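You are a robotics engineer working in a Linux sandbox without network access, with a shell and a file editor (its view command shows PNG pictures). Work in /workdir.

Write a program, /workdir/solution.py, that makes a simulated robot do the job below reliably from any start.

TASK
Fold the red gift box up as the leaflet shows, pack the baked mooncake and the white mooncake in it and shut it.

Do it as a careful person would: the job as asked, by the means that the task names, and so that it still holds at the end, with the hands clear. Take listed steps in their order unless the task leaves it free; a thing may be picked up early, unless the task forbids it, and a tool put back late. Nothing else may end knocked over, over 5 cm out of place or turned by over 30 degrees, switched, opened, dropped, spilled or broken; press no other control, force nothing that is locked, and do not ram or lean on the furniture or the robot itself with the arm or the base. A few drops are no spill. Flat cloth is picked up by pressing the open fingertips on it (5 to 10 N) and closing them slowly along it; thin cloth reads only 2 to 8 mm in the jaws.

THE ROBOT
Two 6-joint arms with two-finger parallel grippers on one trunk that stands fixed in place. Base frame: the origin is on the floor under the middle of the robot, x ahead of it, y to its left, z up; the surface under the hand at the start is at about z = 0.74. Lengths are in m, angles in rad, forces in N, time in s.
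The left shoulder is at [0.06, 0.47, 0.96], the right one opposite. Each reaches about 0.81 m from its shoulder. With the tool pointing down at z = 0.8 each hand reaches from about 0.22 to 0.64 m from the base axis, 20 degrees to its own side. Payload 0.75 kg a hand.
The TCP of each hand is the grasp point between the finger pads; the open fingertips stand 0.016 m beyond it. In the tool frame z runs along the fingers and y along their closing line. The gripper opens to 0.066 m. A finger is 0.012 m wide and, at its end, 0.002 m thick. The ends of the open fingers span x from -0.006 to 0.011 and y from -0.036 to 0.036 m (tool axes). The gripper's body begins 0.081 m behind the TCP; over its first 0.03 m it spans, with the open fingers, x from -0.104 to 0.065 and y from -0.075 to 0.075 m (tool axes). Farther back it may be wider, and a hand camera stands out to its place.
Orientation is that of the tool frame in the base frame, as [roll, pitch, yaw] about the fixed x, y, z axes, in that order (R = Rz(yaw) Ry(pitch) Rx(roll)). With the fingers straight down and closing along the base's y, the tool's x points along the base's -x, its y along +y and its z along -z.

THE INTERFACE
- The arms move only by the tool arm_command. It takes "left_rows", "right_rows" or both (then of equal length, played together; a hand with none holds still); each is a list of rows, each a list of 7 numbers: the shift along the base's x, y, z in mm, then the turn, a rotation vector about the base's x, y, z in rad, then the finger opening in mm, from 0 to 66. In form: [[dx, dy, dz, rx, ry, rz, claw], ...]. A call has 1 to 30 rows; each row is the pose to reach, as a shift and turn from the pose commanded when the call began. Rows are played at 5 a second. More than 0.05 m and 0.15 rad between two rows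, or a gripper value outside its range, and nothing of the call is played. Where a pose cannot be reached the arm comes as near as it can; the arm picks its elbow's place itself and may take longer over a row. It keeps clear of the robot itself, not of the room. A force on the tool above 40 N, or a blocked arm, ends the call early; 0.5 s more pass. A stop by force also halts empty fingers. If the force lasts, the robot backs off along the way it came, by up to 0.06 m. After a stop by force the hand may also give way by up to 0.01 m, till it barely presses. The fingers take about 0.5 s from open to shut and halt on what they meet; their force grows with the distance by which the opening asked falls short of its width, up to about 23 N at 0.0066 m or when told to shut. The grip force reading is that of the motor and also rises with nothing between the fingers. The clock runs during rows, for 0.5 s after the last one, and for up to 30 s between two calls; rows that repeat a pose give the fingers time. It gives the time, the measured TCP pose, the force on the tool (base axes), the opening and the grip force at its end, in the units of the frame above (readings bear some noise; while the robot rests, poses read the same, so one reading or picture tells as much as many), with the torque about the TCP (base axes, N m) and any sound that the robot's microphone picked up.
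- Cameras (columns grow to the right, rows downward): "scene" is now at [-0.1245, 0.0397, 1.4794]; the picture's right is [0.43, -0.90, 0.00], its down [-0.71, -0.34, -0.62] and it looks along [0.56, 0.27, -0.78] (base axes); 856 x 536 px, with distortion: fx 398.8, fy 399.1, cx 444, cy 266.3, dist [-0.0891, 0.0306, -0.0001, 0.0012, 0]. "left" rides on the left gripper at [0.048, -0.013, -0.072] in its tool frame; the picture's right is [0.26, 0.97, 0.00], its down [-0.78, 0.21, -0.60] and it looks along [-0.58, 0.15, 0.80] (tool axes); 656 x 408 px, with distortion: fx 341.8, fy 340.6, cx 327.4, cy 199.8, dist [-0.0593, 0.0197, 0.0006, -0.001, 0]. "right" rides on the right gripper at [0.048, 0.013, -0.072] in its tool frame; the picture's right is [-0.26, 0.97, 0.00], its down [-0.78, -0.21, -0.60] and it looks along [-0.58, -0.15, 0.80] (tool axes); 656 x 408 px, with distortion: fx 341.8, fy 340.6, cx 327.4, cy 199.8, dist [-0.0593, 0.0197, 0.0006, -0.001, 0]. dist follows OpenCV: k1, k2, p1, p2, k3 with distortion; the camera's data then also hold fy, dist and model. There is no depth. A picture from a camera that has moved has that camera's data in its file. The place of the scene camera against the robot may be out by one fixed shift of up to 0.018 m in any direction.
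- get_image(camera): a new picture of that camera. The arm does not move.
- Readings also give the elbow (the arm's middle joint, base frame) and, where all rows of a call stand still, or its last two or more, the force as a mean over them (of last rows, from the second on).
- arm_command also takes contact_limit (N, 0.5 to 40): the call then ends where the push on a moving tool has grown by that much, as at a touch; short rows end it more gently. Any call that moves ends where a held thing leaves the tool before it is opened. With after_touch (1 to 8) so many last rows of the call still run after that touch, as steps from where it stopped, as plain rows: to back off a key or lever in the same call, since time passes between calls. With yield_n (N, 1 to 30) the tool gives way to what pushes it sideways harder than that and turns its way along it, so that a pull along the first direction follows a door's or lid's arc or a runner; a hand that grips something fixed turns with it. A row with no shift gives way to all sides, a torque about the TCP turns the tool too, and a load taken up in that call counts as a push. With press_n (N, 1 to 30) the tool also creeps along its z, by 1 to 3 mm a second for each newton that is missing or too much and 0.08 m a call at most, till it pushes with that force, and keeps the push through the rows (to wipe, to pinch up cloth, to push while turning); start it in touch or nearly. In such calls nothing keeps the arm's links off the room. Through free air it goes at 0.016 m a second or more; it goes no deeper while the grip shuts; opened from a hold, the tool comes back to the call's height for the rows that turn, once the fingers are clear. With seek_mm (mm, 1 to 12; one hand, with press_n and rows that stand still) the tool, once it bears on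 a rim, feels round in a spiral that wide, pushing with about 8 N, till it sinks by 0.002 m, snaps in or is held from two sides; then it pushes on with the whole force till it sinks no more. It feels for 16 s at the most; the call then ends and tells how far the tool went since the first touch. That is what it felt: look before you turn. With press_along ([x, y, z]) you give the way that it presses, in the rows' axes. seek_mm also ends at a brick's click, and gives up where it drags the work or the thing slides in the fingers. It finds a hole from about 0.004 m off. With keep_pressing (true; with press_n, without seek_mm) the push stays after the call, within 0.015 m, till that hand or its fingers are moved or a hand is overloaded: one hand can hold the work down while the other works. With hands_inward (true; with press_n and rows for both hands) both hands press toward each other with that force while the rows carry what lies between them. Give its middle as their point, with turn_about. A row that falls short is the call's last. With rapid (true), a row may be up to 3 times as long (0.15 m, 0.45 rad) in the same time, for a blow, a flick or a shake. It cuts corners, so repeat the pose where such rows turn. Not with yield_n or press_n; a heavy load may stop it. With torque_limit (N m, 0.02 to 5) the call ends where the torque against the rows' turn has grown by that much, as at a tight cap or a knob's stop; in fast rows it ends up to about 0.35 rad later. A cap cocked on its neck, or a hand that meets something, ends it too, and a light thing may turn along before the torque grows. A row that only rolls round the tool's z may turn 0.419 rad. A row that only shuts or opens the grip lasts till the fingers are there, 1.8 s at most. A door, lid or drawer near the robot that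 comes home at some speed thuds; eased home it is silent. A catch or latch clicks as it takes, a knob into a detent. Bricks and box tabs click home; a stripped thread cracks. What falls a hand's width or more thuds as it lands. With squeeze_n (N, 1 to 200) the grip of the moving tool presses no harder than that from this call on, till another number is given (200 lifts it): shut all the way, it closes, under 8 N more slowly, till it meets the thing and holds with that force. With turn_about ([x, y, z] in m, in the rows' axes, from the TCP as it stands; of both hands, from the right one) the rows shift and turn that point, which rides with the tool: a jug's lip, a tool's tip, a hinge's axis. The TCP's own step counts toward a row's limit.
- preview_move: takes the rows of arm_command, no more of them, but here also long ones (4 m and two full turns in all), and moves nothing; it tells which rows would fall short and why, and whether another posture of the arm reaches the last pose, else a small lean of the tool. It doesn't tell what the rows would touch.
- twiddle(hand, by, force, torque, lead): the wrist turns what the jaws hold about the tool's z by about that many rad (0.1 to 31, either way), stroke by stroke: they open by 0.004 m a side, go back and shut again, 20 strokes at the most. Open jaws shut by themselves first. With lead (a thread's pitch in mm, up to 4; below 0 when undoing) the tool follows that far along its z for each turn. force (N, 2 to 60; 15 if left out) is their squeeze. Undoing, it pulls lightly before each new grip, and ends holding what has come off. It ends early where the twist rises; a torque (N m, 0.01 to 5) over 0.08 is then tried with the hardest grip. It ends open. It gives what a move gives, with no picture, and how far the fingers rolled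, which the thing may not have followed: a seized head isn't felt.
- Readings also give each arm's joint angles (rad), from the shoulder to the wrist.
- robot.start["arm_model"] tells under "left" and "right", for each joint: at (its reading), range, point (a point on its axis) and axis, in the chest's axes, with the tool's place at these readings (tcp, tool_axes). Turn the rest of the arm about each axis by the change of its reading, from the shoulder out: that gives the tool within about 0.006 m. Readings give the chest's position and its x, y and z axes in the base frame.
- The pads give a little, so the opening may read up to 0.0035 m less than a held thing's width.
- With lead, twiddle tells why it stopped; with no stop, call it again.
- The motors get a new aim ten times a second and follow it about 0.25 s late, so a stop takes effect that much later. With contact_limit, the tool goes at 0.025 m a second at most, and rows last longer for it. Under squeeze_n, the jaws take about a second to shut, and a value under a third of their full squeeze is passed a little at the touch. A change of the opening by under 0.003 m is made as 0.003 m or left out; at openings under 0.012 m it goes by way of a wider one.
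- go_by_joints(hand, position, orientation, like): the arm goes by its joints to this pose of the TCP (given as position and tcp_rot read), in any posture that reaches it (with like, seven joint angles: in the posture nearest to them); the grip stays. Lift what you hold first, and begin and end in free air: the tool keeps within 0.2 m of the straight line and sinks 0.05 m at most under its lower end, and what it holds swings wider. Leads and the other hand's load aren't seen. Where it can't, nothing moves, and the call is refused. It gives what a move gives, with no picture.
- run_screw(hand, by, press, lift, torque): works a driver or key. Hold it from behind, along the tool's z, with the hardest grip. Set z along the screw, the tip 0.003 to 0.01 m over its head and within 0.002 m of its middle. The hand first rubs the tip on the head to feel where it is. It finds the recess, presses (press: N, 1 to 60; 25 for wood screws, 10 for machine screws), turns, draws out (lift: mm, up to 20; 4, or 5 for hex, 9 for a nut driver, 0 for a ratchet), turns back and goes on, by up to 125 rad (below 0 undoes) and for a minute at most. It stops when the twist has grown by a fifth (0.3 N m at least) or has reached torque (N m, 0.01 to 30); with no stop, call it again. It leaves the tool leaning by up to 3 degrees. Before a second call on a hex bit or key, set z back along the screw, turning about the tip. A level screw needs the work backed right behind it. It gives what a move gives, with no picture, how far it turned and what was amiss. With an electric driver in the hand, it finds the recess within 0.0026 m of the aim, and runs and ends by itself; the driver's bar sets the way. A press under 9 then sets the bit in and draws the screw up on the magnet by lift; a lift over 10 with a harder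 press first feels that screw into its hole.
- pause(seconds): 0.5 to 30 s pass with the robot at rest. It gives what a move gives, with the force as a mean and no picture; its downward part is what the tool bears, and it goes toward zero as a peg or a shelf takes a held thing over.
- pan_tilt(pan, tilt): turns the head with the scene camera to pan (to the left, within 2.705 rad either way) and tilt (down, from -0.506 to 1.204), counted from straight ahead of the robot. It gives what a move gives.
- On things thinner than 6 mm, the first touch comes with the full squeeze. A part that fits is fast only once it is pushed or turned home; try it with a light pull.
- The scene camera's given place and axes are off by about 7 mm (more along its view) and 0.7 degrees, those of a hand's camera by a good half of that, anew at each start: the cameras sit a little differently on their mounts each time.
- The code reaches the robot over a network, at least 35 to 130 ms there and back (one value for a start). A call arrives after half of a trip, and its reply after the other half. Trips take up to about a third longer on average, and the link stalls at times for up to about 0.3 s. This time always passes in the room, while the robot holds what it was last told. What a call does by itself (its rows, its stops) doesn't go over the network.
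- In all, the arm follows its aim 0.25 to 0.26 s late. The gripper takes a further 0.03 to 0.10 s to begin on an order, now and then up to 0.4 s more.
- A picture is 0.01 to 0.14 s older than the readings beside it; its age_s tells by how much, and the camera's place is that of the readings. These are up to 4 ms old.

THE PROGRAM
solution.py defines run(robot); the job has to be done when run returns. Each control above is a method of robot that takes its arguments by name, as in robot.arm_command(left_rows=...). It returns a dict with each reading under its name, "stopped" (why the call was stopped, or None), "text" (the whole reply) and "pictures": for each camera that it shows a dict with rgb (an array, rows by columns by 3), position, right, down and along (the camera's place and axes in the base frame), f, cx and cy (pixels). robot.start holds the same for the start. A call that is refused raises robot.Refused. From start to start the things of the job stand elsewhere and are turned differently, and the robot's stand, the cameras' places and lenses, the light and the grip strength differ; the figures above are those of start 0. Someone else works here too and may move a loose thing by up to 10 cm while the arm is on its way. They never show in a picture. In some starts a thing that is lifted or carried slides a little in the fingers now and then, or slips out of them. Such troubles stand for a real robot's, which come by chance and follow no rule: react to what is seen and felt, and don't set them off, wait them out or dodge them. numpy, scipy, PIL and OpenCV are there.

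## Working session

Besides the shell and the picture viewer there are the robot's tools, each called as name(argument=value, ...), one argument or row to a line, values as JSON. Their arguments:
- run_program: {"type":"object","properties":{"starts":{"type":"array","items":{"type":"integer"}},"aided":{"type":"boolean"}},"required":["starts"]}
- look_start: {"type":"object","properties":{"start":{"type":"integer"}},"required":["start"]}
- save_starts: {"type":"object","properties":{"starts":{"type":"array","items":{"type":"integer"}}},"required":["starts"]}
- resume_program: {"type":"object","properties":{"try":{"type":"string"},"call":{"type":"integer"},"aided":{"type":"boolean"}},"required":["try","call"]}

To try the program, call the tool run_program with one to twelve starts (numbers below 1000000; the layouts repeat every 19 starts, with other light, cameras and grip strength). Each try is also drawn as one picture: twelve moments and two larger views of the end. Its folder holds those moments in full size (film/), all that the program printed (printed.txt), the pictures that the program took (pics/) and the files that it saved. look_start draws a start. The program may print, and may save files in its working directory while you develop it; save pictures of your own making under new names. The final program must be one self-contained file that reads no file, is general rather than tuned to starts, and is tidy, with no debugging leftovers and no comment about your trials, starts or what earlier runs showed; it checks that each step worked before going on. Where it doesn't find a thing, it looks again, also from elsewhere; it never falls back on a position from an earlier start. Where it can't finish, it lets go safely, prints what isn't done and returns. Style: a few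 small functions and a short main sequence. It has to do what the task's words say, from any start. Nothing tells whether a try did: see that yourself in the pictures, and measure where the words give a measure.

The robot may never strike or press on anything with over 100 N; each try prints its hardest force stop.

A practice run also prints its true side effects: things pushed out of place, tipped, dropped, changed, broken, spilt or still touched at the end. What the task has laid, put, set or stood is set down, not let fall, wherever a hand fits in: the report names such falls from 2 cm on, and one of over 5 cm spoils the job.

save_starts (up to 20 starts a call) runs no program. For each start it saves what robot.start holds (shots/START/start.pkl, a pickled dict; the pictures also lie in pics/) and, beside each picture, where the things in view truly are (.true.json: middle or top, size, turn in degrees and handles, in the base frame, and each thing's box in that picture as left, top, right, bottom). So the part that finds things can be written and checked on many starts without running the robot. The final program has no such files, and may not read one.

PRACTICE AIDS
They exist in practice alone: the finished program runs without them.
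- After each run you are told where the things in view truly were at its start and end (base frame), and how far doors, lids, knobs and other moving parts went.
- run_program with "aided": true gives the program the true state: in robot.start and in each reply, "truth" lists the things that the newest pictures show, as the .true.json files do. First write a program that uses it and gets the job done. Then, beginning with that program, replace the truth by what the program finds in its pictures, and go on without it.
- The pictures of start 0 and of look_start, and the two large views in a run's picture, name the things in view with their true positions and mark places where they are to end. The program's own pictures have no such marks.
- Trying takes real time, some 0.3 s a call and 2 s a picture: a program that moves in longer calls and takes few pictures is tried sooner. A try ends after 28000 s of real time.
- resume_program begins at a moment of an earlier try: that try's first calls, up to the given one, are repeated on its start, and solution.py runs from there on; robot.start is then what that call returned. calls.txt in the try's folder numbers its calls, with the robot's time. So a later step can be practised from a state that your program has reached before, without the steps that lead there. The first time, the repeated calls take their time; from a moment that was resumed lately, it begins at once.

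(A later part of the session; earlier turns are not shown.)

View /tmp/a.png

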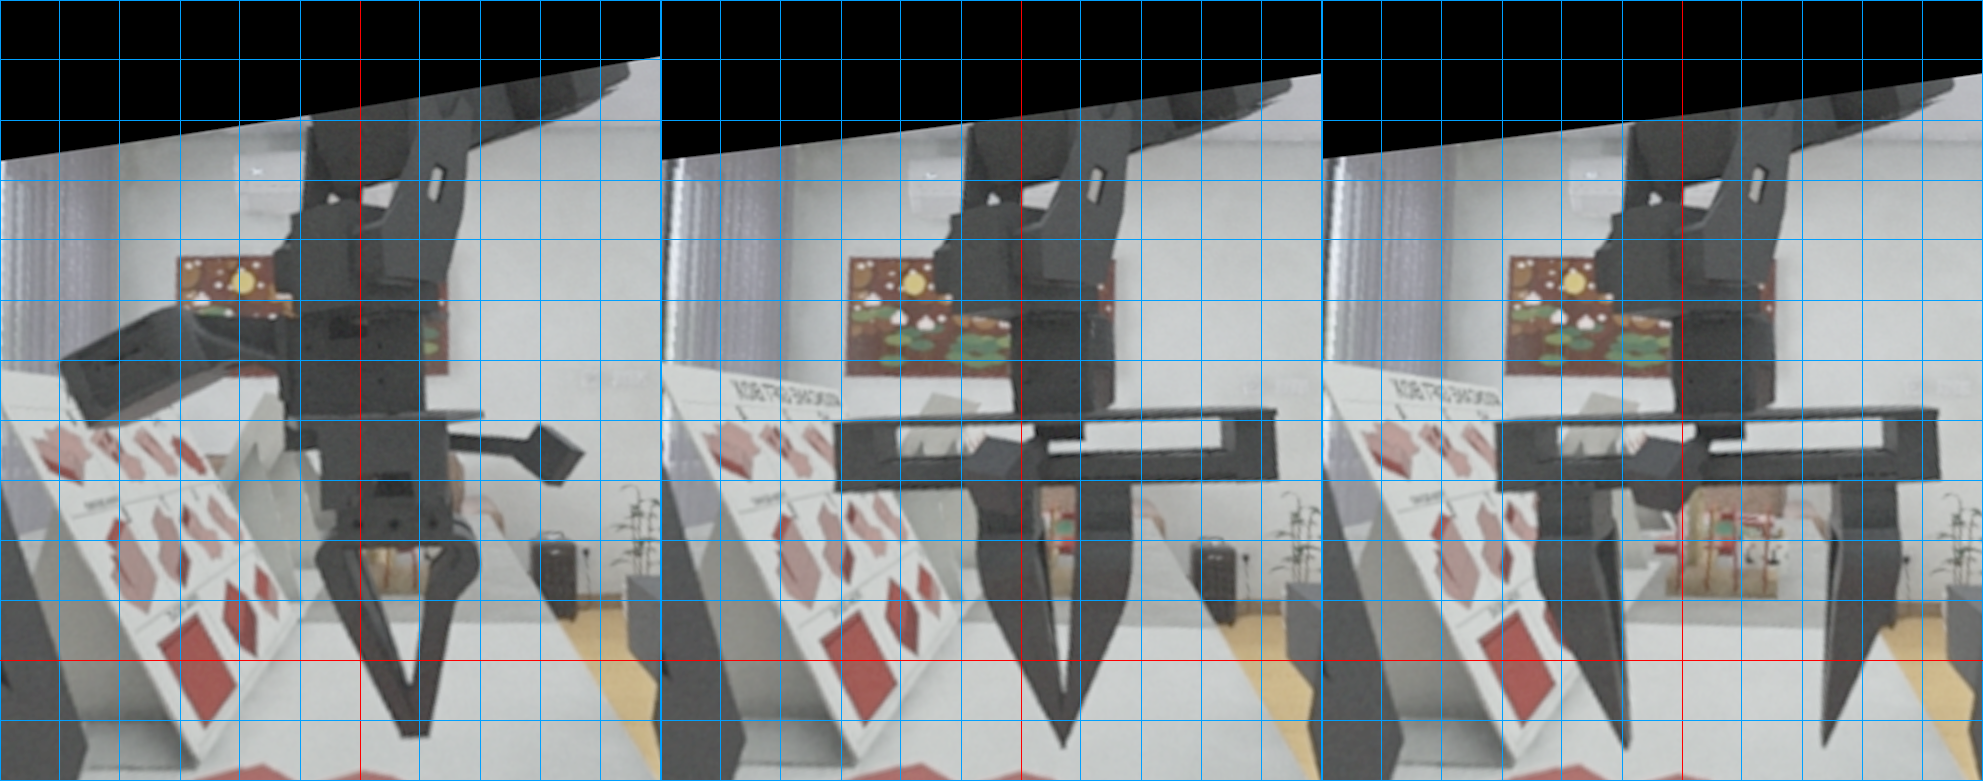

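```bash
cd /workdir; cat > dev/base1.py <<'EOF'
import numpy as np, pickle
from scipy.spatial.transform import Rotation as Rot
np.set_printoptions(precision=4,suppress=True,linewidth=200)
def Rm(rpy): return Rot.from_euler('xyz', rpy).as_matrix()
Rx=lambda t:Rot.from_euler('x',t).as_matrix()
Ry=lambda t:Rot.from_euler('y',t).as_matrix()
Rz=lambda t:Rot.from_euler('z',t).as_matrix()
D=np.diag([-1.,1,-1]); rad=np.radians
LOG=[]
def tipv(s,g): return np.array([0.004,s*g/2000,0.016])
def angles(o):
    t={x['name'].replace('red gift box','').strip():x for x in o.get('truth',[])} if isinstance(o.get('truth'),list) else {x['name'].replace('red gift box','').strip():x for x in o.get('truth',{}).get('things',[])}
    s=' '.join(f"{''.join(w[0] for w in k.split())}={v['now']:.0f}" for k,v in sorted(t.items()) if 'now' in v and abs(v['now'])>0.6)
    if '' in t: s+=f" box {t['']['centre']} {t['']['yaw']} tilt {t['']['tilt']}"
    return s
class A:
    def __init__(s, robot):
        s.r=robot; s.last=robot.start
        s.p={h:np.array(robot.start[h+'_position']) for h in ('left','right')}
        s.R={h:Rm(robot.start[h+'_tcp_rot']) for h in ('left','right')}
        s.g={h:round(robot.start[h+'_finger_gap']*1000) for h in ('left','right')}
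    def tip(s,h,side): return np.array(s.last[h+'_position'])+Rm(s.last[h+'_tcp_rot'])@tipv(side,s.g[h])
    def ctip(s,h,side): return s.p[h]+s.R[h]@tipv(side,s.g[h])
    def go(s,h,p=None,R=None,g=None,side=0,step=0.03,**k):
        R=s.R[h] if R is None else R; g=s.g[h] if g is None else g
        tp=s.ctip(h,side) if p is None else np.array(p,float)
        p=tp-R@tipv(side,g)
        d=p-s.p[h]; rv=Rot.from_matrix(R@s.R[h].T).as_rotvec()
        n=int(min(30,max(2,np.ceil(np.linalg.norm(d)/step),np.ceil(np.linalg.norm(rv)/0.12))))
        rows=[[*(d*1000*i/n),*(rv*i/n),s.g[h]+(g-s.g[h])*i/n] for i in range(1,n+1)]
        rows=[[float(x) for x in r] for r in rows]
        o=s.r.arm_command(**{h+'_rows':rows},**k)
        s.p[h]=p; s.R[h]=R; s.g[h]=g; s.last=o
        e=np.array(o[h+'_position'])-p
        if o['stopped'] and 'measured' in o['stopped']:
            s.p[h]=np.array(o[h+'_position']); s.R[h]=Rm(o[h+'_tcp_rot'])
        print(h,'tip',s.tip(h,side),'err',np.round(e*1000,1),'F',o[h+'_wrist_force'],'gap',o[h+'_finger_gap'],o['stopped'] or '', [l for l in o['text'].split('\n') if l.split(':')[0] not in o] or '','|',angles(o))
        LOG.append((h,p,R,{k:v for k,v in o.items() if k!='pictures'}))
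        return o
    def pic(s,c,name=None):
        o=s.r.get_image(camera=c); print('  pic',c,angles(o))
        if name: pickle.dump((o['pictures'][c],{k:v for k,v in s.last.items() if k!='pictures'},o.get('truth')),open(name+'.pkl','wb'))
        return o
EOF
cat > dev/e2.py <<'EOF'
def run(robot):
    a=A(robot)
    print(type(robot.start['truth']))
    B=Rz(rad(-12)); c=np.array([0.441,0.205,0.74]); P=lambda x,y,z:c+B@np.array([x,y,z])/1000
    RL=B@Rx(rad(-30))@Rz(np.pi/2)@D
    a.go('left',P(0,20,80),RL,0)
    a.go('left',P(0,20,25))
    a.go('left',P(0,20,-10),contact_limit=5,step=0.004)
    a.go('left',press_n=8,press_along=[0,0,-1],keep_pressing=True)
    RR=B@Rx(rad(20))@D
    a.go('right',P(0,-185,80),RR,66,side=-1)
    a.go('right',P(0,-185,25),side=-1)
    a.go('right',P(0,-185,-10),side=-1,contact_limit=4,step=0.004)
    a.pic('right'); a.pic('scene')
    t=a.ctip('right',-1)
    for k in range(1,8):
        a.go('right',t+B@np.array([0,5*k,0])/1000,side=-1,step=0.003)
    a.pic('right')
    t=a.ctip('right',-1)
    for k in range(1,8):
        a.go('right',t+B@np.array([0,2*k,4*k])/1000,side=-1,step=0.003)
    a.pic('right'); a.pic('scene')
EOF
cat dev/base1.py dev/e2.py > solution.py
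```

```text
(no output)
```

run_program(
  starts=[16],
  aided=true,
)

```text
start 16: the program ran to its end; ended at 29 s after 26 calls; force stops 0; side effects: gift box is still touched; picture: runs/004_start16/film.png
truly, at the start (base frame, m): red gift box middle [0.441, 0.205, 0.741], turned -12.0 degrees; baked mooncake middle [0.414, -0.09, 0.755], turned -27.0 degrees; red gift box inside top [0.441, 0.207, 0.743], turned -12.0 degrees; white mooncake middle [0.461, -0.22, 0.755], turned -89.0 degrees; red gift box left front ear middle [0.32, 0.152, 0.741], turned to -0.0 degrees (shut 90.0, open 0.0); red gift box left side middle [0.336, 0.228, 0.741], turned to -0.0 degrees (shut 90.0, open 0.0); red gift box front wall middle [0.425, 0.13, 0.741], turned to -0.0 degrees (shut 90.0, open 0.0); red gift box wall top middle [0.419, 0.102, 0.741], turned to -0.0 degrees (shut 90.0, open 0.0); red gift box inner wall middle [0.413, 0.074, 0.741], turned to -0.0 degrees (shut 90.0, open 0.0); red gift box left back ear middle [0.353, 0.303, 0.741], turned to 0.0 degrees (shut 90.0, open 0.0); red gift box back wall middle [0.457, 0.281, 0.741], turned to -0.0 degrees (shut 90.0, open 0.0); red gift box left lid wing middle [0.381, 0.373, 0.741], turned to 0.0 degrees (shut 90.0, open 0.0); red gift box right front ear middle [0.529, 0.107, 0.741], turned to -0.0 degrees (shut 90.0, open 0.0); red gift box right side middle [0.546, 0.183, 0.741], turned to -0.0 degrees (shut 90.0, open 0.0); red gift box lid middle [0.473, 0.351, 0.741], turned to -0.0 degrees (shut 90.0, open 0.0); red gift box right back ear middle [0.562, 0.258, 0.741], turned to 0.0 degrees (shut 90.0, open 0.0)
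truly, at the end (base frame, m): red gift box middle [0.442, 0.205, 0.741], turned -12.0 degrees; baked mooncake middle [0.414, -0.09, 0.755], turned -27.0 degrees; red gift box inside top [0.443, 0.206, 0.743], turned -12.0 degrees; white mooncake middle [0.461, -0.22, 0.755], turned -89.0 degrees; red gift box back wall middle [0.459, 0.28, 0.741], turned to 0.0 degrees (shut 90.0, open 0.0); red gift box wall top middle [0.42, 0.101, 0.742], turned to -0.0 degrees (shut 90.0, open 0.0); red gift box inner wall middle [0.414, 0.073, 0.742], turned to -0.0 degrees (shut 90.0, open 0.0); red gift box front wall middle [0.426, 0.129, 0.741], turned to -0.0 degrees (shut 90.0, open 0.0); red gift box left side middle [0.338, 0.227, 0.741], turned to 0.0 degrees (shut 90.0, open 0.0); red gift box left back ear middle [0.354, 0.302, 0.741], turned to 0.0 degrees (shut 90.0, open 0.0); red gift box right side middle [0.547, 0.182, 0.741], turned to 0.0 degrees (shut 90.0, open 0.0); red gift box right back ear middle [0.563, 0.257, 0.741], turned to 0.0 degrees (shut 90.0, open 0.0); red gift box lid middle [0.474, 0.35, 0.742], turned to -0.0 degrees (shut 90.0, open 0.0); red gift box right front ear middle [0.531, 0.106, 0.742], turned to -0.0 degrees (shut 90.0, open 0.0); red gift box left front ear middle [0.321, 0.151, 0.742], turned to -0.0 degrees (shut 90.0, open 0.0); red gift box left lid wing middle [0.382, 0.373, 0.742], turned to -0.0 degrees (shut 90.0, open 0.0)
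truly, parts that move: red gift box left front ear turns from 90 (shut) to 0 (open) degrees: -0 at the start, -0 to -0 on the way, -0 at the end; red gift box left side turns from 90 (shut) to 0 (open) degrees: -0 at the start, -0 to -0 on the way, 0 at the end; red gift box front wall turns from 90 (shut) to 0 (open) degrees: -0 at the start, -0 to -0 on the way, -0 at the end; red gift box wall top turns from 90 (shut) to 0 (open) degrees: -0 at the start, -0 to -0 on the way, -0 at the end; red gift box inner wall turns from 90 (shut) to 0 (open) degrees: -0 at the start, -0 to -0 on the way, -0 at the end; red gift box left back ear turns from 90 (shut) to 0 (open) degrees: 0 at the start, 0 to 0 on the way, 0 at the end; red gift box back wall turns from 90 (shut) to 0 (open) degrees: -0 at the start, -0 to -0 on the way, 0 at the end; red gift box left lid wing turns from 90 (shut) to 0 (open) degrees: 0 at the start, 0 to 0 on the way, -0 at the end
 0.741] -12.0 tilt 0
right tip [0.3998 0.0219 0.768 ] err [-2.7 -2.2  3.1] F [0.4, 0.9, 2.8] gap 0.066   |  box [0.442, 0.205, 0.741] -12.0 tilt 0
right tip [0.3996 0.022  0.7391] err [-2.9 -2.2  9.2] F [-2.0, -3.6, 0.7] gap 0.0658 stopped in row 9 (right hand): the force on the tool changed by as much as was asked; the commanded pose now lies on the row's line, as far along as the tool got  |  box [0.442, 0.205, 0.741] -12.0 tilt 0
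  pic right  box [0.442, 0.205, 0.741] -12.0 tilt 0
  pic scene  box [0.442, 0.205, 0.741] -12.0 tilt 0
right tip [0.4018 0.0256 0.7421] err [-1.8 -3.6 12.3] F [-5.4, -9.4, 2.2] gap 0.066   |  box [0.442, 0.205, 0.741] -12.0 tilt 0
right tip [0.4037 0.0285 0.7417] err [-0.8 -5.5 11.9] F [-7.1, -10.8, 1.3] gap 0.066   |  box [0.442, 0.205, 0.741] -12.0 tilt 0
right tip [0.4054 0.0348 0.7411] err [-0.3 -4.1 11.3] F [-5.6, -10.2, 0.9] gap 0.066   |  box [0.442, 0.205, 0.741] -12.0 tilt 0
right tip [0.4055 0.0396 0.7418] err [-1.2 -4.2 12. ] F [-7.9, -10.6, 1.8] gap 0.066   |  box [0.442, 0.205, 0.741] -12.0 tilt 0
right tip [0.407  0.0441 0.7418] err [-0.8 -4.5 12. ] F [-7.0, -11.0, 2.3] gap 0.066   |  box [0.442, 0.205, 0.741] -12.0 tilt 0
right tip [0.4087 0.0492 0.7422] err [ 0.  -4.3 12.4] F [-7.4, -10.9, 2.1] gap 0.066   |  box [0.442, 0.205, 0.741] -12.0 tilt 0
right tip [0.41   0.0542 0.742 ] err [ 0.3 -4.2 12.2] F [-7.1, -10.8, 2.2] gap 0.066   |  box [0.442, 0.205, 0.741] -12.0 tilt 0
  pic right  box [0.442, 0.205, 0.741] -12.0 tilt 0
right tip [0.4095 0.0566 0.7449] err [-0.8 -3.8 11.1] F [-8.4, -11.9, 2.2] gap 0.066   |  box [0.442, 0.205, 0.741] -12.0 tilt 0
right tip [0.4105 0.0585 0.749 ] err [-0.1 -3.8 11.2] F [-7.6, -12.0, 1.5] gap 0.066   |  box [0.442, 0.205, 0.741] -12.0 tilt 0
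right tip [0.411  0.0611 0.7527] err [ 0.  -3.2 10.9] F [-7.5, -12.4, 1.2] gap 0.066   |  box [0.442, 0.205, 0.741] -12.0 tilt 0
right tip [0.4113 0.0628 0.7563] err [-0.2 -3.5 10.5] F [-8.4, -11.4, 1.0] gap 0.066   |  box [0.442, 0.205, 0.741] -12.0 tilt 0
right tip [0.4122 0.0646 0.76  ] err [ 0.3 -3.6 10.2] F [-7.0, -9.9, 0.4] gap 0.066   |  box [0.442, 0.205, 0.741] -12.0 tilt 0
right tip [0.4121 0.0665 0.7648] err [-0.2 -3.7 10.9] F [-7.8, -10.2, 1.2] gap 0.066   |  box [0.442, 0.205, 0.741] -12.0 tilt 0
right tip [0.4119 0.0661 0.7657] err [-0.8 -6.   7.8] F [-7.1, -9.5, 1.3] gap 0.066   |  box [0.442, 0.205, 0.741] -12.0 tilt 0
  pic right  box [0.442, 0.205, 0.741] -12.0 tilt 0
  pic scene  box [0.442, 0.205, 0.741] -12.0 tilt 0
```

```bash
cd /workdir; head -9 runs/004_start16/printed.txt; ls runs/004_start16/pics; cat > dev/mont.py <<'EOF'
import sys,glob,cv2,numpy as np
# mont.py rundir [last N] [cols]
d=sys.argv[1]; n=int(sys.argv[2]) if len(sys.argv)>2 else 6; cols=int(sys.argv[3]) if len(sys.argv)>3 else 3
fs=sorted(f for f in glob.glob(d+'/pics/*.png') if '/000_' not in f)
fs=fs[-n:] if len(sys.argv)<5 else fs[int(sys.argv[4]):int(sys.argv[4])+n]
ims=[]
for f in fs:
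    im=cv2.imread(f)
    if 'scene' in f: im=cv2.resize(im[100:372,210:647],(656,408),interpolation=cv2.INTER_CUBIC)
    else: im=cv2.rotate(im,cv2.ROTATE_180)
    im=(255*(im/255)**0.75).astype(np.uint8)
    cv2.putText(im,f.split('/')[-1][:-4],(5,20),0,0.6,(0,255,255),2); ims.append(im)
while len(ims)%cols: ims.append(ims[0]*0)
cv2.imwrite('/tmp/a.png',np.vstack([np.hstack(ims[i:i+cols]) for i in range(0,len(ims),cols)]))
EOF
python3 dev/mont.py runs/004_start16
```

```text
<class 'list'>
left tip [0.4427 0.2245 0.8242] err [-2.5 -0.3  4.4] F [-0.6, 0.3, 2.3] gap 0.0   |  box [0.441, 0.205, 0.741] -12.0 tilt 0
left tip [0.4442 0.2237 0.7707] err [-1.1 -1.1  5.9] F [0.8, 0.0, 1.8] gap 0.0   |  box [0.441, 0.205, 0.741] -12.0 tilt 0
left tip [0.4418 0.2246 0.7458] err [-3.4 -0.2 15.9] F [1.5, -1.6, 0.9] gap 0.0 stopped in row 8 (left hand): the force on the tool changed by as much as was asked; the commanded pose now lies on the row's line, as far along as the tool got  |  box [0.441, 0.205, 0.741] -12.0 tilt 0
left tip [0.4422 0.2243 0.7458] err [-3.  -0.4 15.9] F [-0.9, 0.6, 6.1] gap 0.0   |  box [0.441, 0.205, 0.741] -12.0 tilt 0
right tip [0.3962 0.0169 0.8169] err [-6.5 -6.7 -3.5] F [-5.6, -9.1, 1.2] gap 0.066   |  box [0.442, 0.205, 0.741] -12.0 tilt 0
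right tip [0.3998 0.0219 0.768 ] err [-2.7 -2.2  3.1] F [0.4, 0.9, 2.8] gap 0.066   |  box [0.442, 0.205, 0.741] -12.0 tilt 0
right tip [0.3996 0.022  0.7391] err [-2.9 -2.2  9.2] F [-2.0, -3.6, 0.7] gap 0.0658 stopped in row 9 (right hand): the force on the tool changed by as much as was asked; the commanded pose now lies on the row's line, as far along as the tool got  |  box [0.442, 0.205, 0.741] -12.0 tilt 0
  pic right  box [0.442, 0.205, 0.741] -12.0 tilt 0
000_left.json
000_left.png
000_right.json
000_right.png
000_scene.json
000_scene.png
010_right.json
010_right.png
011_scene.json
011_scene.png
020_right.json
020_right.png
029_right.json
029_right.png
030_scene.json
030_scene.png
```

View /tmp/a.png

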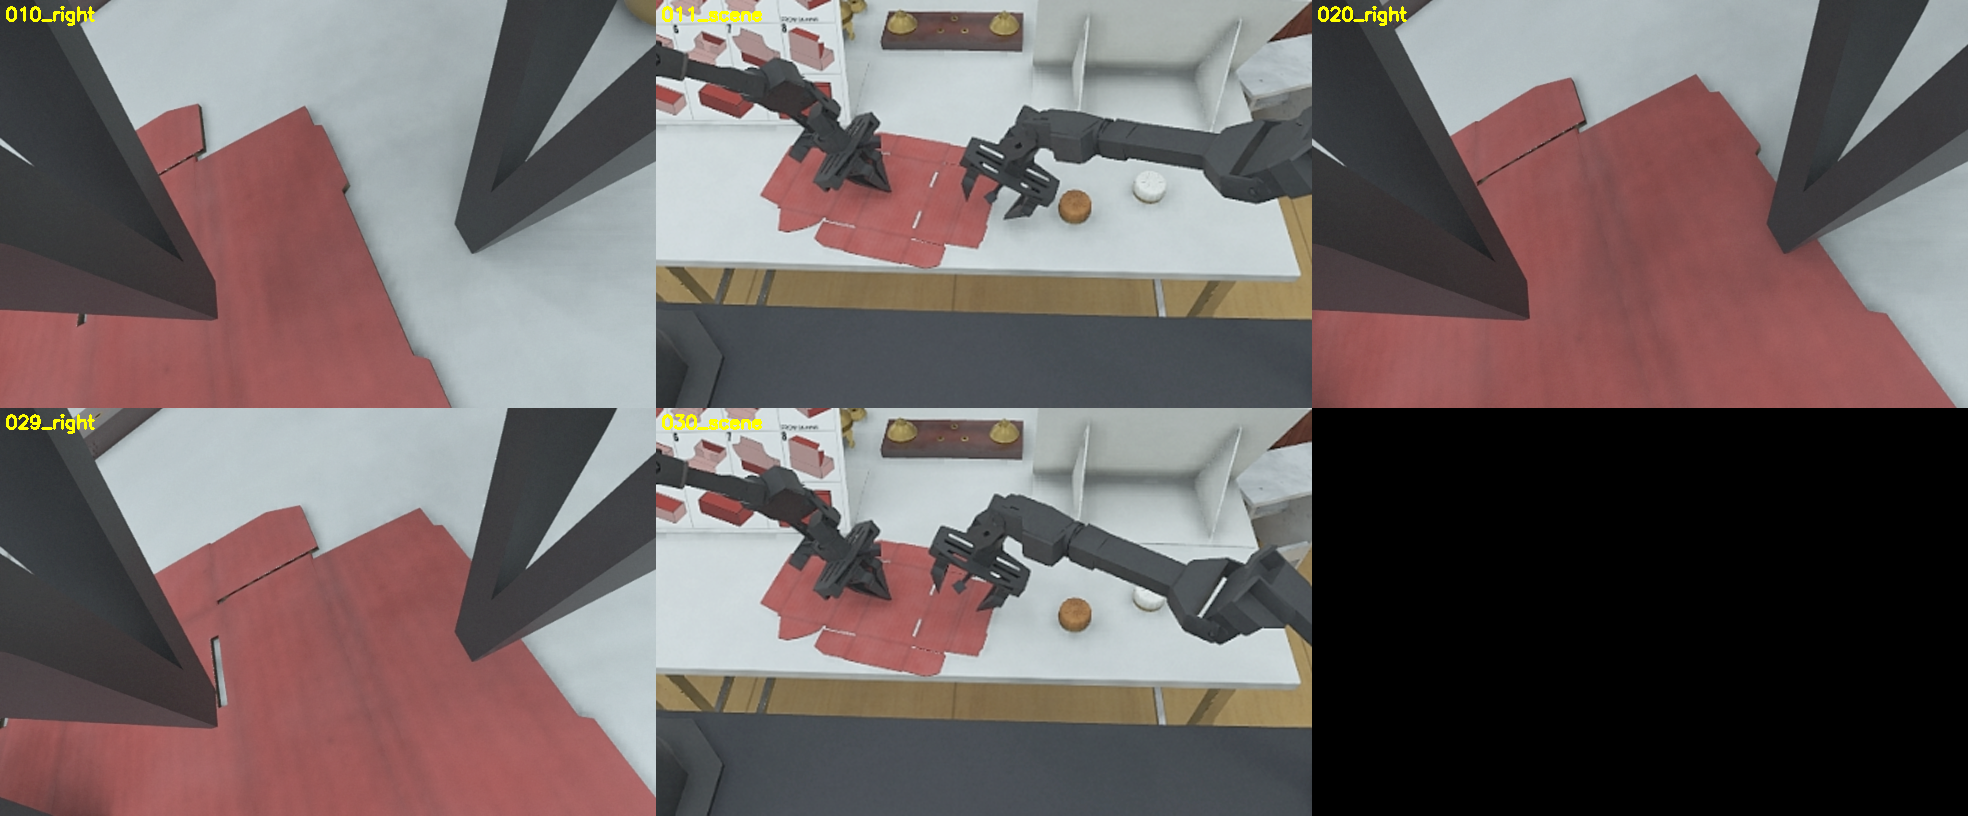

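```bash
cd /workdir; python3 - <<'EOF'
s=open('dev/base1.py').read()
s=s.replace("""        print(h,'tip'""","""        if o['stopped'] and "row's line" in o['stopped']:
            u=d/np.linalg.norm(d); s.p[h]=p+u*(e@u)
        print(h,'tip'""").replace("o['stopped'] or ''","(o['stopped'] or '')[:60]")
open('dev/base1.py','w').write(s)
EOF
cat > dev/e2.py <<'EOF'
def run(robot):
    a=A(robot)
    B=Rz(rad(-12)); c=np.array([0.441,0.205,0.74]); P=lambda x,y,z:c+B@np.array([x,y,z])/1000
    RL=B@Rx(rad(-30))@Rz(np.pi/2)@D
    a.go('left',P(0,20,80),RL,0)
    a.go('left',P(0,20,25))
    a.go('left',P(0,20,-10),contact_limit=5,step=0.004)
    a.go('left',press_n=8,press_along=[0,0,-1],keep_pressing=True)
    RR=B@Rx(rad(20))@D
    a.go('right',P(0,-185,80),RR,66,side=-1)
    a.go('right',P(0,-185,25),side=-1)
    a.go('right',P(0,-185,-10),side=-1,contact_limit=4,step=0.004)
    t=a.ctip('right',-1)-[0,0,0.005]
    a.go('right',t,side=-1)
    for k in range(1,8):
        a.go('right',t+B@np.array([0,5*k,0])/1000,side=-1,step=0.003)
    a.pic('right')
    t=a.ctip('right',-1)
    for k in range(1,8):
        a.go('right',t+B@np.array([0,1*k,4*k])/1000,side=-1,step=0.003)
    a.pic('right'); a.pic('scene')
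EOF
cat dev/base1.py dev/e2.py > solution.py
```

```text
(no output)
```

run_program(
  starts=[16],
  aided=true,
)

```text
start 16: the program ran to its end; ended at 29 s after 25 calls; force stops 0; side effects: gift box is still touched; gift box inner is still touched; picture: runs/005_start16/film.png
truly, at the start (base frame, m): red gift box middle [0.441, 0.205, 0.741], turned -12.0 degrees; baked mooncake middle [0.414, -0.09, 0.755], turned -27.0 degrees; red gift box inside top [0.441, 0.207, 0.743], turned -12.0 degrees; white mooncake middle [0.461, -0.22, 0.755], turned -89.0 degrees; red gift box left front ear middle [0.32, 0.152, 0.741], turned to -0.0 degrees (shut 90.0, open 0.0); red gift box left side middle [0.336, 0.228, 0.741], turned to -0.0 degrees (shut 90.0, open 0.0); red gift box front wall middle [0.425, 0.13, 0.741], turned to -0.0 degrees (shut 90.0, open 0.0); red gift box wall top middle [0.419, 0.102, 0.741], turned to -0.0 degrees (shut 90.0, open 0.0); red gift box inner wall middle [0.413, 0.074, 0.741], turned to -0.0 degrees (shut 90.0, open 0.0); red gift box left back ear middle [0.353, 0.303, 0.741], turned to 0.0 degrees (shut 90.0, open 0.0); red gift box back wall middle [0.457, 0.281, 0.741], turned to -0.0 degrees (shut 90.0, open 0.0); red gift box left lid wing middle [0.381, 0.373, 0.741], turned to 0.0 degrees (shut 90.0, open 0.0); red gift box right front ear middle [0.529, 0.107, 0.741], turned to -0.0 degrees (shut 90.0, open 0.0); red gift box right side middle [0.546, 0.183, 0.741], turned to -0.0 degrees (shut 90.0, open 0.0); red gift box lid middle [0.473, 0.351, 0.741], turned to -0.0 degrees (shut 90.0, open 0.0); red gift box right back ear middle [0.562, 0.258, 0.741], turned to 0.0 degrees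 (shut 90.0, open 0.0)
truly, at the end (base frame, m): red gift box middle [0.444, 0.207, 0.741], turned -12.0 degrees; baked mooncake middle [0.414, -0.09, 0.755], turned -27.0 degrees; red gift box inside top [0.444, 0.209, 0.743], turned -12.0 degrees; white mooncake middle [0.461, -0.22, 0.755], turned -89.0 degrees; red gift box inner wall middle [0.417, 0.077, 0.756], turned to 5.2 degrees (shut 90.0, open 0.0); red gift box wall top middle [0.422, 0.104, 0.748], turned to 5.8 degrees (shut 90.0, open 0.0); red gift box back wall middle [0.46, 0.283, 0.741], turned to 0.0 degrees (shut 90.0, open 0.0); red gift box front wall middle [0.428, 0.132, 0.744], turned to 6.1 degrees (shut 90.0, open 0.0); red gift box left side middle [0.339, 0.229, 0.741], turned to 0.0 degrees (shut 90.0, open 0.0); red gift box left back ear middle [0.355, 0.304, 0.741], turned to 0.0 degrees (shut 90.0, open 0.0); red gift box right side middle [0.549, 0.186, 0.741], turned to 0.0 degrees (shut 90.0, open 0.0); red gift box lid middle [0.474, 0.354, 0.742], turned to -0.0 degrees (shut 90.0, open 0.0); red gift box right back ear middle [0.564, 0.261, 0.742], turned to 0.0 degrees (shut 90.0, open 0.0); red gift box right front ear middle [0.533, 0.11, 0.742], turned to -0.0 degrees (shut 90.0, open 0.0); red gift box left front ear middle [0.323, 0.153, 0.742], turned to -0.0 degrees (shut 90.0, open 0.0); red gift box left lid wing middle [0.382, 0.375, 0.742], turned to 0.0 degrees (shut 90.0, open 0.0)
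truly, parts that move: red gift box left front ear turns from 90 (shut) to 0 (open) degrees: -0 at the start, -0 to -0 on the way, -0 at the end; red gift box left side turns from 90 (shut) to 0 (open) degrees: -0 at the start, -0 to -0 on the way, 0 at the end; red gift box front wall turns from 90 (shut) to 0 (open) degrees: -0 at the start, -0 to 6.1 on the way, 6.1 at the end; red gift box wall top turns from 90 (shut) to 0 (open) degrees: -0 at the start, -0 to 5.8 on the way, 5.8 at the end; red gift box inner wall turns from 90 (shut) to 0 (open) degrees: -0 at the start, -0 to 5.2 on the way, 5.2 at the end; red gift box left back ear turns from 90 (shut) to 0 (open) degrees: 0 at the start, 0 to 0 on the way, 0 at the end; red gift box back wall turns from 90 (shut) to 0 (open) degrees: -0 at the start, -0 to -0 on the way, 0 at the end; red gift box left lid wing turns from 90 (shut) to 0 (open) degrees: 0 at the start, 0 to 0 on the way, 0 at the end
0216 0.768 ] err [-2.5 -2.5  3.1] F [1.9, 2.0, 1.8] gap 0.066   |  box [0.441, 0.205, 0.741] -12.0 tilt 0
right tip [0.399  0.0204 0.7392] err [-3.5 -3.6  9.1] F [3.8, 4.8, 2.1] gap 0.066 stopped in row 9 (right hand): the force on the tool changed  |  box [0.441, 0.205, 0.741] -12.0 tilt 0
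right tip [0.399  0.0203 0.7391] err [-3.5 -3.7  5. ] F [1.8, 4.2, 3.3] gap 0.0658   |  box [0.441, 0.205, 0.741] -12.0 tilt 0
right tip [0.4002 0.0213 0.739 ] err [-3.3 -7.5  4.7] F [-6.9, -10.5, 4.9] gap 0.066   |  box [0.441, 0.205, 0.741] -12.0 tilt 0
right tip [0.4031 0.025  0.7391] err [-1.4 -8.7  4.8] F [-6.7, -10.7, 2.6] gap 0.066   |  box [0.441, 0.205, 0.741] -12.0 tilt 0
right tip [0.405  0.0297 0.739 ] err [-0.6 -8.9  4.7] F [-6.7, -10.3, 2.2] gap 0.066   |  box [0.441, 0.205, 0.741] -12.0 tilt 0
right tip [0.4068 0.0338 0.739 ] err [ 0.2 -9.7  4.7] F [-7.9, -12.0, 4.7] gap 0.066   |  box [0.441, 0.205, 0.741] -12.0 tilt 0
right tip [0.4081 0.0384 0.7389] err [ 0.5 -9.9  4.6] F [-7.7, -12.8, 5.0] gap 0.066   |  box [0.441, 0.205, 0.741] -12.0 tilt 0
right tip [0.4095 0.0428 0.739 ] err [  0.9 -10.4   4.7] F [-7.1, -12.3, 4.1] gap 0.066   |  box [0.441, 0.205, 0.741] -12.0 tilt 0
right tip [0.4109 0.0458 0.7392] err [  1.3 -12.1   4.7] F [-10.8, -17.4, 7.2] gap 0.066   |  box [0.442, 0.205, 0.741] -12.0 tilt 0
  pic right  box [0.442, 0.205, 0.741] -12.0 tilt 0
right tip [0.411  0.0459 0.7392] err [  1.3 -12.9   0.6] F [-9.6, -16.8, 4.0] gap 0.066   |  box [0.442, 0.205, 0.741] -12.0 tilt 0
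right tip [0.4112 0.0457 0.7399] err [  1.2 -13.9  -2.9] F [-9.0, -15.7, 2.4] gap 0.066   |  box [0.442, 0.205, 0.741] -12.0 tilt 0
right tip [0.4122 0.0463 0.7433] err [  2.1 -14.3  -3.5] F [-4.7, -10.7, 0.8] gap 0.066   | fw=2 box [0.443, 0.206, 0.741] -12.0 tilt 0
right tip [0.4122 0.0464 0.7452] err [  1.9 -15.   -5.7] F [-8.8, -15.2, 1.5] gap 0.066   | fw=2 iw=1 wt=1 box [0.443, 0.206, 0.741] -12.0 tilt 0
right tip [0.4131 0.0472 0.7512] err [  2.6 -15.2  -3.7] F [-11.0, -16.8, 1.0] gap 0.066   | fw=4 iw=2 wt=3 box [0.443, 0.207, 0.741] -12.0 tilt 0
right tip [0.4141 0.0486 0.7555] err [  3.3 -14.8  -3.4] F [-10.1, -18.4, 2.2] gap 0.066   | fw=5 iw=4 wt=4 box [0.444, 0.207, 0.741] -12.0 tilt 0
right tip [0.415  0.0499 0.7605] err [  4.1 -14.6  -2.3] F [-10.8, -19.7, 1.7] gap 0.066   | fw=6 iw=5 wt=6 box [0.444, 0.207, 0.741] -12.0 tilt 0
  pic right fw=6 iw=5 wt=6 box [0.444, 0.207, 0.741] -12.0 tilt 0
  pic scene fw=6 iw=5 wt=6 box [0.444, 0.207, 0.741] -12.0 tilt 0
```

```bash
cd /workdir; cat > dev/e2.py <<'EOF'
def run(robot):
    a=A(robot)
    B=Rz(rad(-12)); c=np.array([0.441,0.205,0.74]); P=lambda x,y,z:c+B@np.array([x,y,z])/1000
    RL=B@Rx(rad(-50))@Rz(np.pi/2)@D
    a.go('left',P(0,45,80),RL,0)
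    a.go('left',P(0,45,25))
    a.go('left',P(0,45,-10),contact_limit=5,step=0.004)
    a.go('left',press_n=10,press_along=[0,0,-1],keep_pressing=True)
    RR=B@Rx(rad(33))@D
    a.go('right',P(0,-175,120),RR,0)
    a.go('right',P(0,-175,25))
    a.go('right',P(0,-175,-10),contact_limit=4,step=0.004)
    t=a.ctip('right',0)-[0,0,0.005]
    a.go('right',t)
    t=t+B@[0,0.025,0]
    a.go('right',t,step=0.003)
    a.go('right',t+[0,0,0.025],step=0.003)
    a.pic('right')
    a.go('right',P(0,-130,22),step=0.005)
    RR=B@Rx(rad(55))@Rz(-np.pi/2)@D
    a.go('right',P(0,-120,25),RR,step=0.005)
    a.pic('scene')
    for y,z in ((-95,25),(-75,30),(-50,35),(-35,35),(-20,32)):
        a.go('right',P(0,y,z),step=0.005)
        a.go('right',P(0,y-45,z),step=0.01)
        a.go('right')
    a.pic('scene')
    for i in range(3): print(angles(robot.pause(seconds=5)))
EOF
cat dev/base1.py dev/e2.py > solution.py
```

```text
(no output)
```

run_program(
  starts=[16],
  aided=true,
)

```text
start 16: the program ran to its end; ended at 69 s after 33 calls; force stops 0; side effects: gift box lid is still touched; baked mooncake is still touched; picture: runs/006_start16/film.png
truly, at the start (base frame, m): red gift box middle [0.441, 0.205, 0.741], turned -12.0 degrees; baked mooncake middle [0.414, -0.09, 0.755], turned -27.0 degrees; red gift box inside top [0.441, 0.207, 0.743], turned -12.0 degrees; white mooncake middle [0.461, -0.22, 0.755], turned -89.0 degrees; red gift box left front ear middle [0.32, 0.152, 0.741], turned to -0.0 degrees (shut 90.0, open 0.0); red gift box left side middle [0.336, 0.228, 0.741], turned to -0.0 degrees (shut 90.0, open 0.0); red gift box front wall middle [0.425, 0.13, 0.741], turned to -0.0 degrees (shut 90.0, open 0.0); red gift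 box wall top middle [0.419, 0.102, 0.741], turned to -0.0 degrees (shut 90.0, open 0.0); red gift box inner wall middle [0.413, 0.074, 0.741], turned to -0.0 degrees (shut 90.0, open 0.0); red gift box left back ear middle [0.353, 0.303, 0.741], turned to 0.0 degrees (shut 90.0, open 0.0); red gift box back wall middle [0.457, 0.281, 0.741], turned to -0.0 degrees (shut 90.0, open 0.0); red gift box left lid wing middle [0.381, 0.373, 0.741], turned to 0.0 degrees (shut 90.0, open 0.0); red gift box right front ear middle [0.529, 0.107, 0.741], turned to -0.0 degrees (shut 90.0, open 0.0); red gift box right side middle [0.546, 0.183, 0.741], turned to -0.0 degrees (shut 90.0, open 0.0); red gift box lid middle [0.473, 0.351, 0.741], turned to -0.0 degrees (shut 90.0, open 0.0); red gift box right back ear middle [0.562, 0.258, 0.741], turned to 0.0 degrees (shut 90.0, open 0.0)
truly, at the end (base frame, m): red gift box middle [0.445, 0.205, 0.742], turned -12.0 degrees; baked mooncake middle [0.357, -0.013, 0.754], turned -49.0 degrees; red gift box inside top [0.445, 0.207, 0.743], turned -12.0 degrees; white mooncake middle [0.461, -0.22, 0.755], turned -89.0 degrees; red gift box back wall middle [0.461, 0.28, 0.742], turned to 0.0 degrees (shut 90.0, open 0.0); red gift box front wall middle [0.428, 0.129, 0.742], turned to 0.0 degrees (shut 90.0, open 0.0); red gift box wall top middle [0.422, 0.101, 0.742], turned to -0.0 degrees (shut 90.0, open 0.0); red gift box inner wall middle [0.416, 0.073, 0.742], turned to -0.0 degrees (shut 90.0, open 0.0); red gift box lid middle [0.476, 0.351, 0.741], turned to -0.0 degrees (shut 90.0, open 0.0); red gift box left back ear middle [0.356, 0.303, 0.741], turned to 0.0 degrees (shut 90.0, open 0.0); red gift box right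 back ear middle [0.565, 0.257, 0.742], turned to -0.0 degrees (shut 90.0, open 0.0); red gift box left front ear middle [0.323, 0.152, 0.741], turned to 0.0 degrees (shut 90.0, open 0.0); red gift box left side middle [0.34, 0.228, 0.741], turned to 0.0 degrees (shut 90.0, open 0.0); red gift box right side middle [0.549, 0.182, 0.742], turned to -0.0 degrees (shut 90.0, open 0.0); red gift box right front ear middle [0.533, 0.106, 0.742], turned to -0.0 degrees (shut 90.0, open 0.0); red gift box left lid wing middle [0.384, 0.373, 0.741], turned to 0.1 degrees (shut 90.0, open 0.0)
truly, parts that move: red gift box left front ear turns from 90 (shut) to 0 (open) degrees: -0 at the start, -0 to -0 on the way, 0 at the end; red gift box left side turns from 90 (shut) to 0 (open) degrees: -0 at the start, -0 to -0 on the way, 0 at the end; red gift box front wall turns from 90 (shut) to 0 (open) degrees: -0 at the start, -0 to -0 on the way, 0 at the end; red gift box wall top turns from 90 (shut) to 0 (open) degrees: -0 at the start, -0 to -0 on the way, -0 at the end; red gift box inner wall turns from 90 (shut) to 0 (open) degrees: -0 at the start, -0 to -0 on the way, -0 at the end; red gift box left back ear turns from 90 (shut) to 0 (open) degrees: 0 at the start, 0 to 0 on the way, 0 at the end; red gift box back wall turns from 90 (shut) to 0 (open) degrees: -0 at the start, -0 to -0 on the way, 0 at the end; red gift box left lid wing turns from 90 (shut) to 0 (open) degrees: 0 at the start, 0 to 0.1 on the way, 0.1 at the end
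err [ -5.1 -10.6  -9.6] F [1.4, 2.0, -4.3] gap 0.0   |  box [0.444, 0.205, 0.742] -12.0 tilt 0
  pic right  box [0.444, 0.205, 0.742] -12.0 tilt 0
right tip [0.4115 0.0698 0.7688] err [-2.6 -8.   6.9] F [-5.0, -7.9, 2.4] gap 0.0   |  box [0.444, 0.205, 0.742] -12.0 tilt 0
right tip [0.4329 0.0833 0.7935] err [16.3 -4.2 28.5] F [6.9, 2.4, 11.9] gap 0.0   |  box [0.444, 0.205, 0.742] -12.0 tilt 0
  pic scene  box [0.444, 0.205, 0.742] -12.0 tilt 0
right tip [0.4354 0.103  0.7924] err [13.5 -8.9 27.5] F [-4.6, -10.1, 18.2] gap 0.0   |  box [0.444, 0.205, 0.742] -12.0 tilt 0
right tip [0.4098 0.0773 0.7944] err [-2.4  9.2 29.2] F [4.0, 7.9, 10.5] gap 0.0   |  box [0.444, 0.205, 0.742] -12.0 tilt 0
right tip [0.4097 0.0769 0.7945] err [-2.5  8.8 29.3] F [2.4, 6.4, 11.2] gap 0.0   |  box [0.444, 0.205, 0.742] -12.0 tilt 0
right tip [0.4329 0.1246 0.7907] err [ 7.  -6.9 20.9] F [-5.3, -8.4, 14.4] gap 0.0   |  box [0.444, 0.205, 0.742] -12.0 tilt 0
right tip [0.4119 0.0947 0.7925] err [-4.4  7.1 22.5] F [3.2, 7.3, 7.6] gap 0.0   |  box [0.444, 0.205, 0.742] -12.0 tilt 0
right tip [0.4119 0.0943 0.7926] err [-4.3  6.7 22.6] F [3.1, 6.8, 9.2] gap 0.0   |  box [0.444, 0.205, 0.742] -12.0 tilt 0
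right tip [0.4358 0.1476 0.7896] err [ 4.7 -8.2 14.9] F [-4.4, -9.3, 10.0] gap 0.0   |  box [0.444, 0.205, 0.742] -12.0 tilt 0
right tip [0.4159 0.117  0.791 ] err [-5.5  5.  16.2] F [3.2, 7.7, 4.9] gap 0.0   |  box [0.444, 0.205, 0.742] -12.0 tilt 0
right tip [0.4154 0.1161 0.791 ] err [-6.   4.2 16.2] F [3.1, 7.3, 4.9] gap 0.0   |  box [0.444, 0.205, 0.742] -12.0 tilt 0
right tip [0.4381 0.1635 0.7894] err [ 4.  -7.  14.8] F [-6.7, -9.8, 9.7] gap 0.0   |  box [0.444, 0.205, 0.742] -12.0 tilt 0
right tip [0.4186 0.1317 0.791 ] err [-6.   5.  16.2] F [4.4, 7.0, 4.6] gap 0.0   |  box [0.444, 0.205, 0.742] -12.0 tilt 0
right tip [0.4187 0.1312 0.791 ] err [-5.9  4.5 16.2] F [2.4, 7.0, 5.9] gap 0.0   |  box [0.444, 0.205, 0.742] -12.0 tilt 0
right tip [0.4431 0.1788 0.7898] err [ 5.8 -6.5 18.1] F [-6.2, -10.7, 12.3] gap 0.0   |  box [0.444, 0.205, 0.742] -12.0 tilt 0
right tip [0.4213 0.1469 0.7915] err [-6.4  5.5 19.6] F [4.4, 7.4, 6.0] gap 0.0   |  box [0.444, 0.205, 0.742] -12.0 tilt 0
right tip [0.4213 0.1465 0.7914] err [-6.4  5.1 19.5] F [3.5, 6.8, 7.5] gap 0.0   |  box [0.444, 0.205, 0.742] -12.0 tilt 0
  pic scene  box [0.444, 0.205, 0.742] -12.0 tilt 0
 box [0.444, 0.205, 0.742] -12.0 tilt 0
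 box [0.444, 0.205, 0.742] -12.0 tilt 0
 box [0.445, 0.205, 0.742] -12.0 tilt 0
```

```bash
cd /workdir; head -14 runs/006_start16/printed.txt; python3 dev/mont.py runs/006_start16
```

```text
left tip [0.4477 0.2479 0.8247] err [-2.7 -1.2  5. ] F [0.7, 0.0, 2.6] gap 0.0   |  box [0.441, 0.205, 0.741] -12.0 tilt 0
left tip [0.4428 0.248  0.7674] err [-7.5 -1.1  2.6] F [-4.8, 0.8, 2.4] gap 0.0   |  box [0.441, 0.205, 0.741] -12.0 tilt 0
left tip [0.4449 0.2476 0.7522] err [-5.6 -1.5 22.4] F [2.1, -1.9, 2.7] gap 0.0 stopped in row 7 (left hand): the force on the tool changed   |  box [0.442, 0.205, 0.742] -12.0 tilt 0
left tip [0.445  0.2476 0.752 ] err [-5.5 -1.5 -0.2] F [-7.8, 1.6, 12.4] gap 0.0   |  box [0.442, 0.205, 0.742] -12.0 tilt 0
right tip [0.3988 0.0295 0.8594] err [-5.8 -4.3 -0.5] F [-2.5, -2.9, 0.7] gap 0.0   |  box [0.443, 0.205, 0.742] -12.0 tilt 0
right tip [0.4    0.0318 0.7678] err [-4.7 -2.1  2.8] F [1.1, 1.7, 2.5] gap 0.0   |  box [0.443, 0.205, 0.742] -12.0 tilt 0
right tip [0.3973 0.028  0.7456] err [-7.2 -5.7 15.7] F [0.6, 0.8, -1.8] gap 0.0 stopped in row 6 (right hand): the force on the tool changed  |  box [0.443, 0.205, 0.742] -12.0 tilt 0
right tip [0.398  0.029  0.7463] err [-6.6 -4.8  5.7] F [-1.1, 0.8, 0.5] gap 0.0   |  box [0.443, 0.205, 0.742] -12.0 tilt 0
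right tip [0.4072 0.0499 0.7479] err [-2.7 -8.3  7.3] F [-5.0, -6.9, 2.1] gap 0.0   |  box [0.443, 0.205, 0.742] -12.0 tilt 0
right tip [0.4046 0.0474 0.7559] err [ -5.1 -10.6  -9.6] F [1.4, 2.0, -4.3] gap 0.0   |  box [0.444, 0.205, 0.742] -12.0 tilt 0
  pic right  box [0.444, 0.205, 0.742] -12.0 tilt 0
right tip [0.4115 0.0698 0.7688] err [-2.6 -8.   6.9] F [-5.0, -7.9, 2.4] gap 0.0   |  box [0.444, 0.205, 0.742] -12.0 tilt 0
right tip [0.4329 0.0833 0.7935] err [16.3 -4.2 28.5] F [6.9, 2.4, 11.9] gap 0.0   |  box [0.444, 0.205, 0.742] -12.0 tilt 0
  pic scene  box [0.444, 0.205, 0.742] -12.0 tilt 0
```

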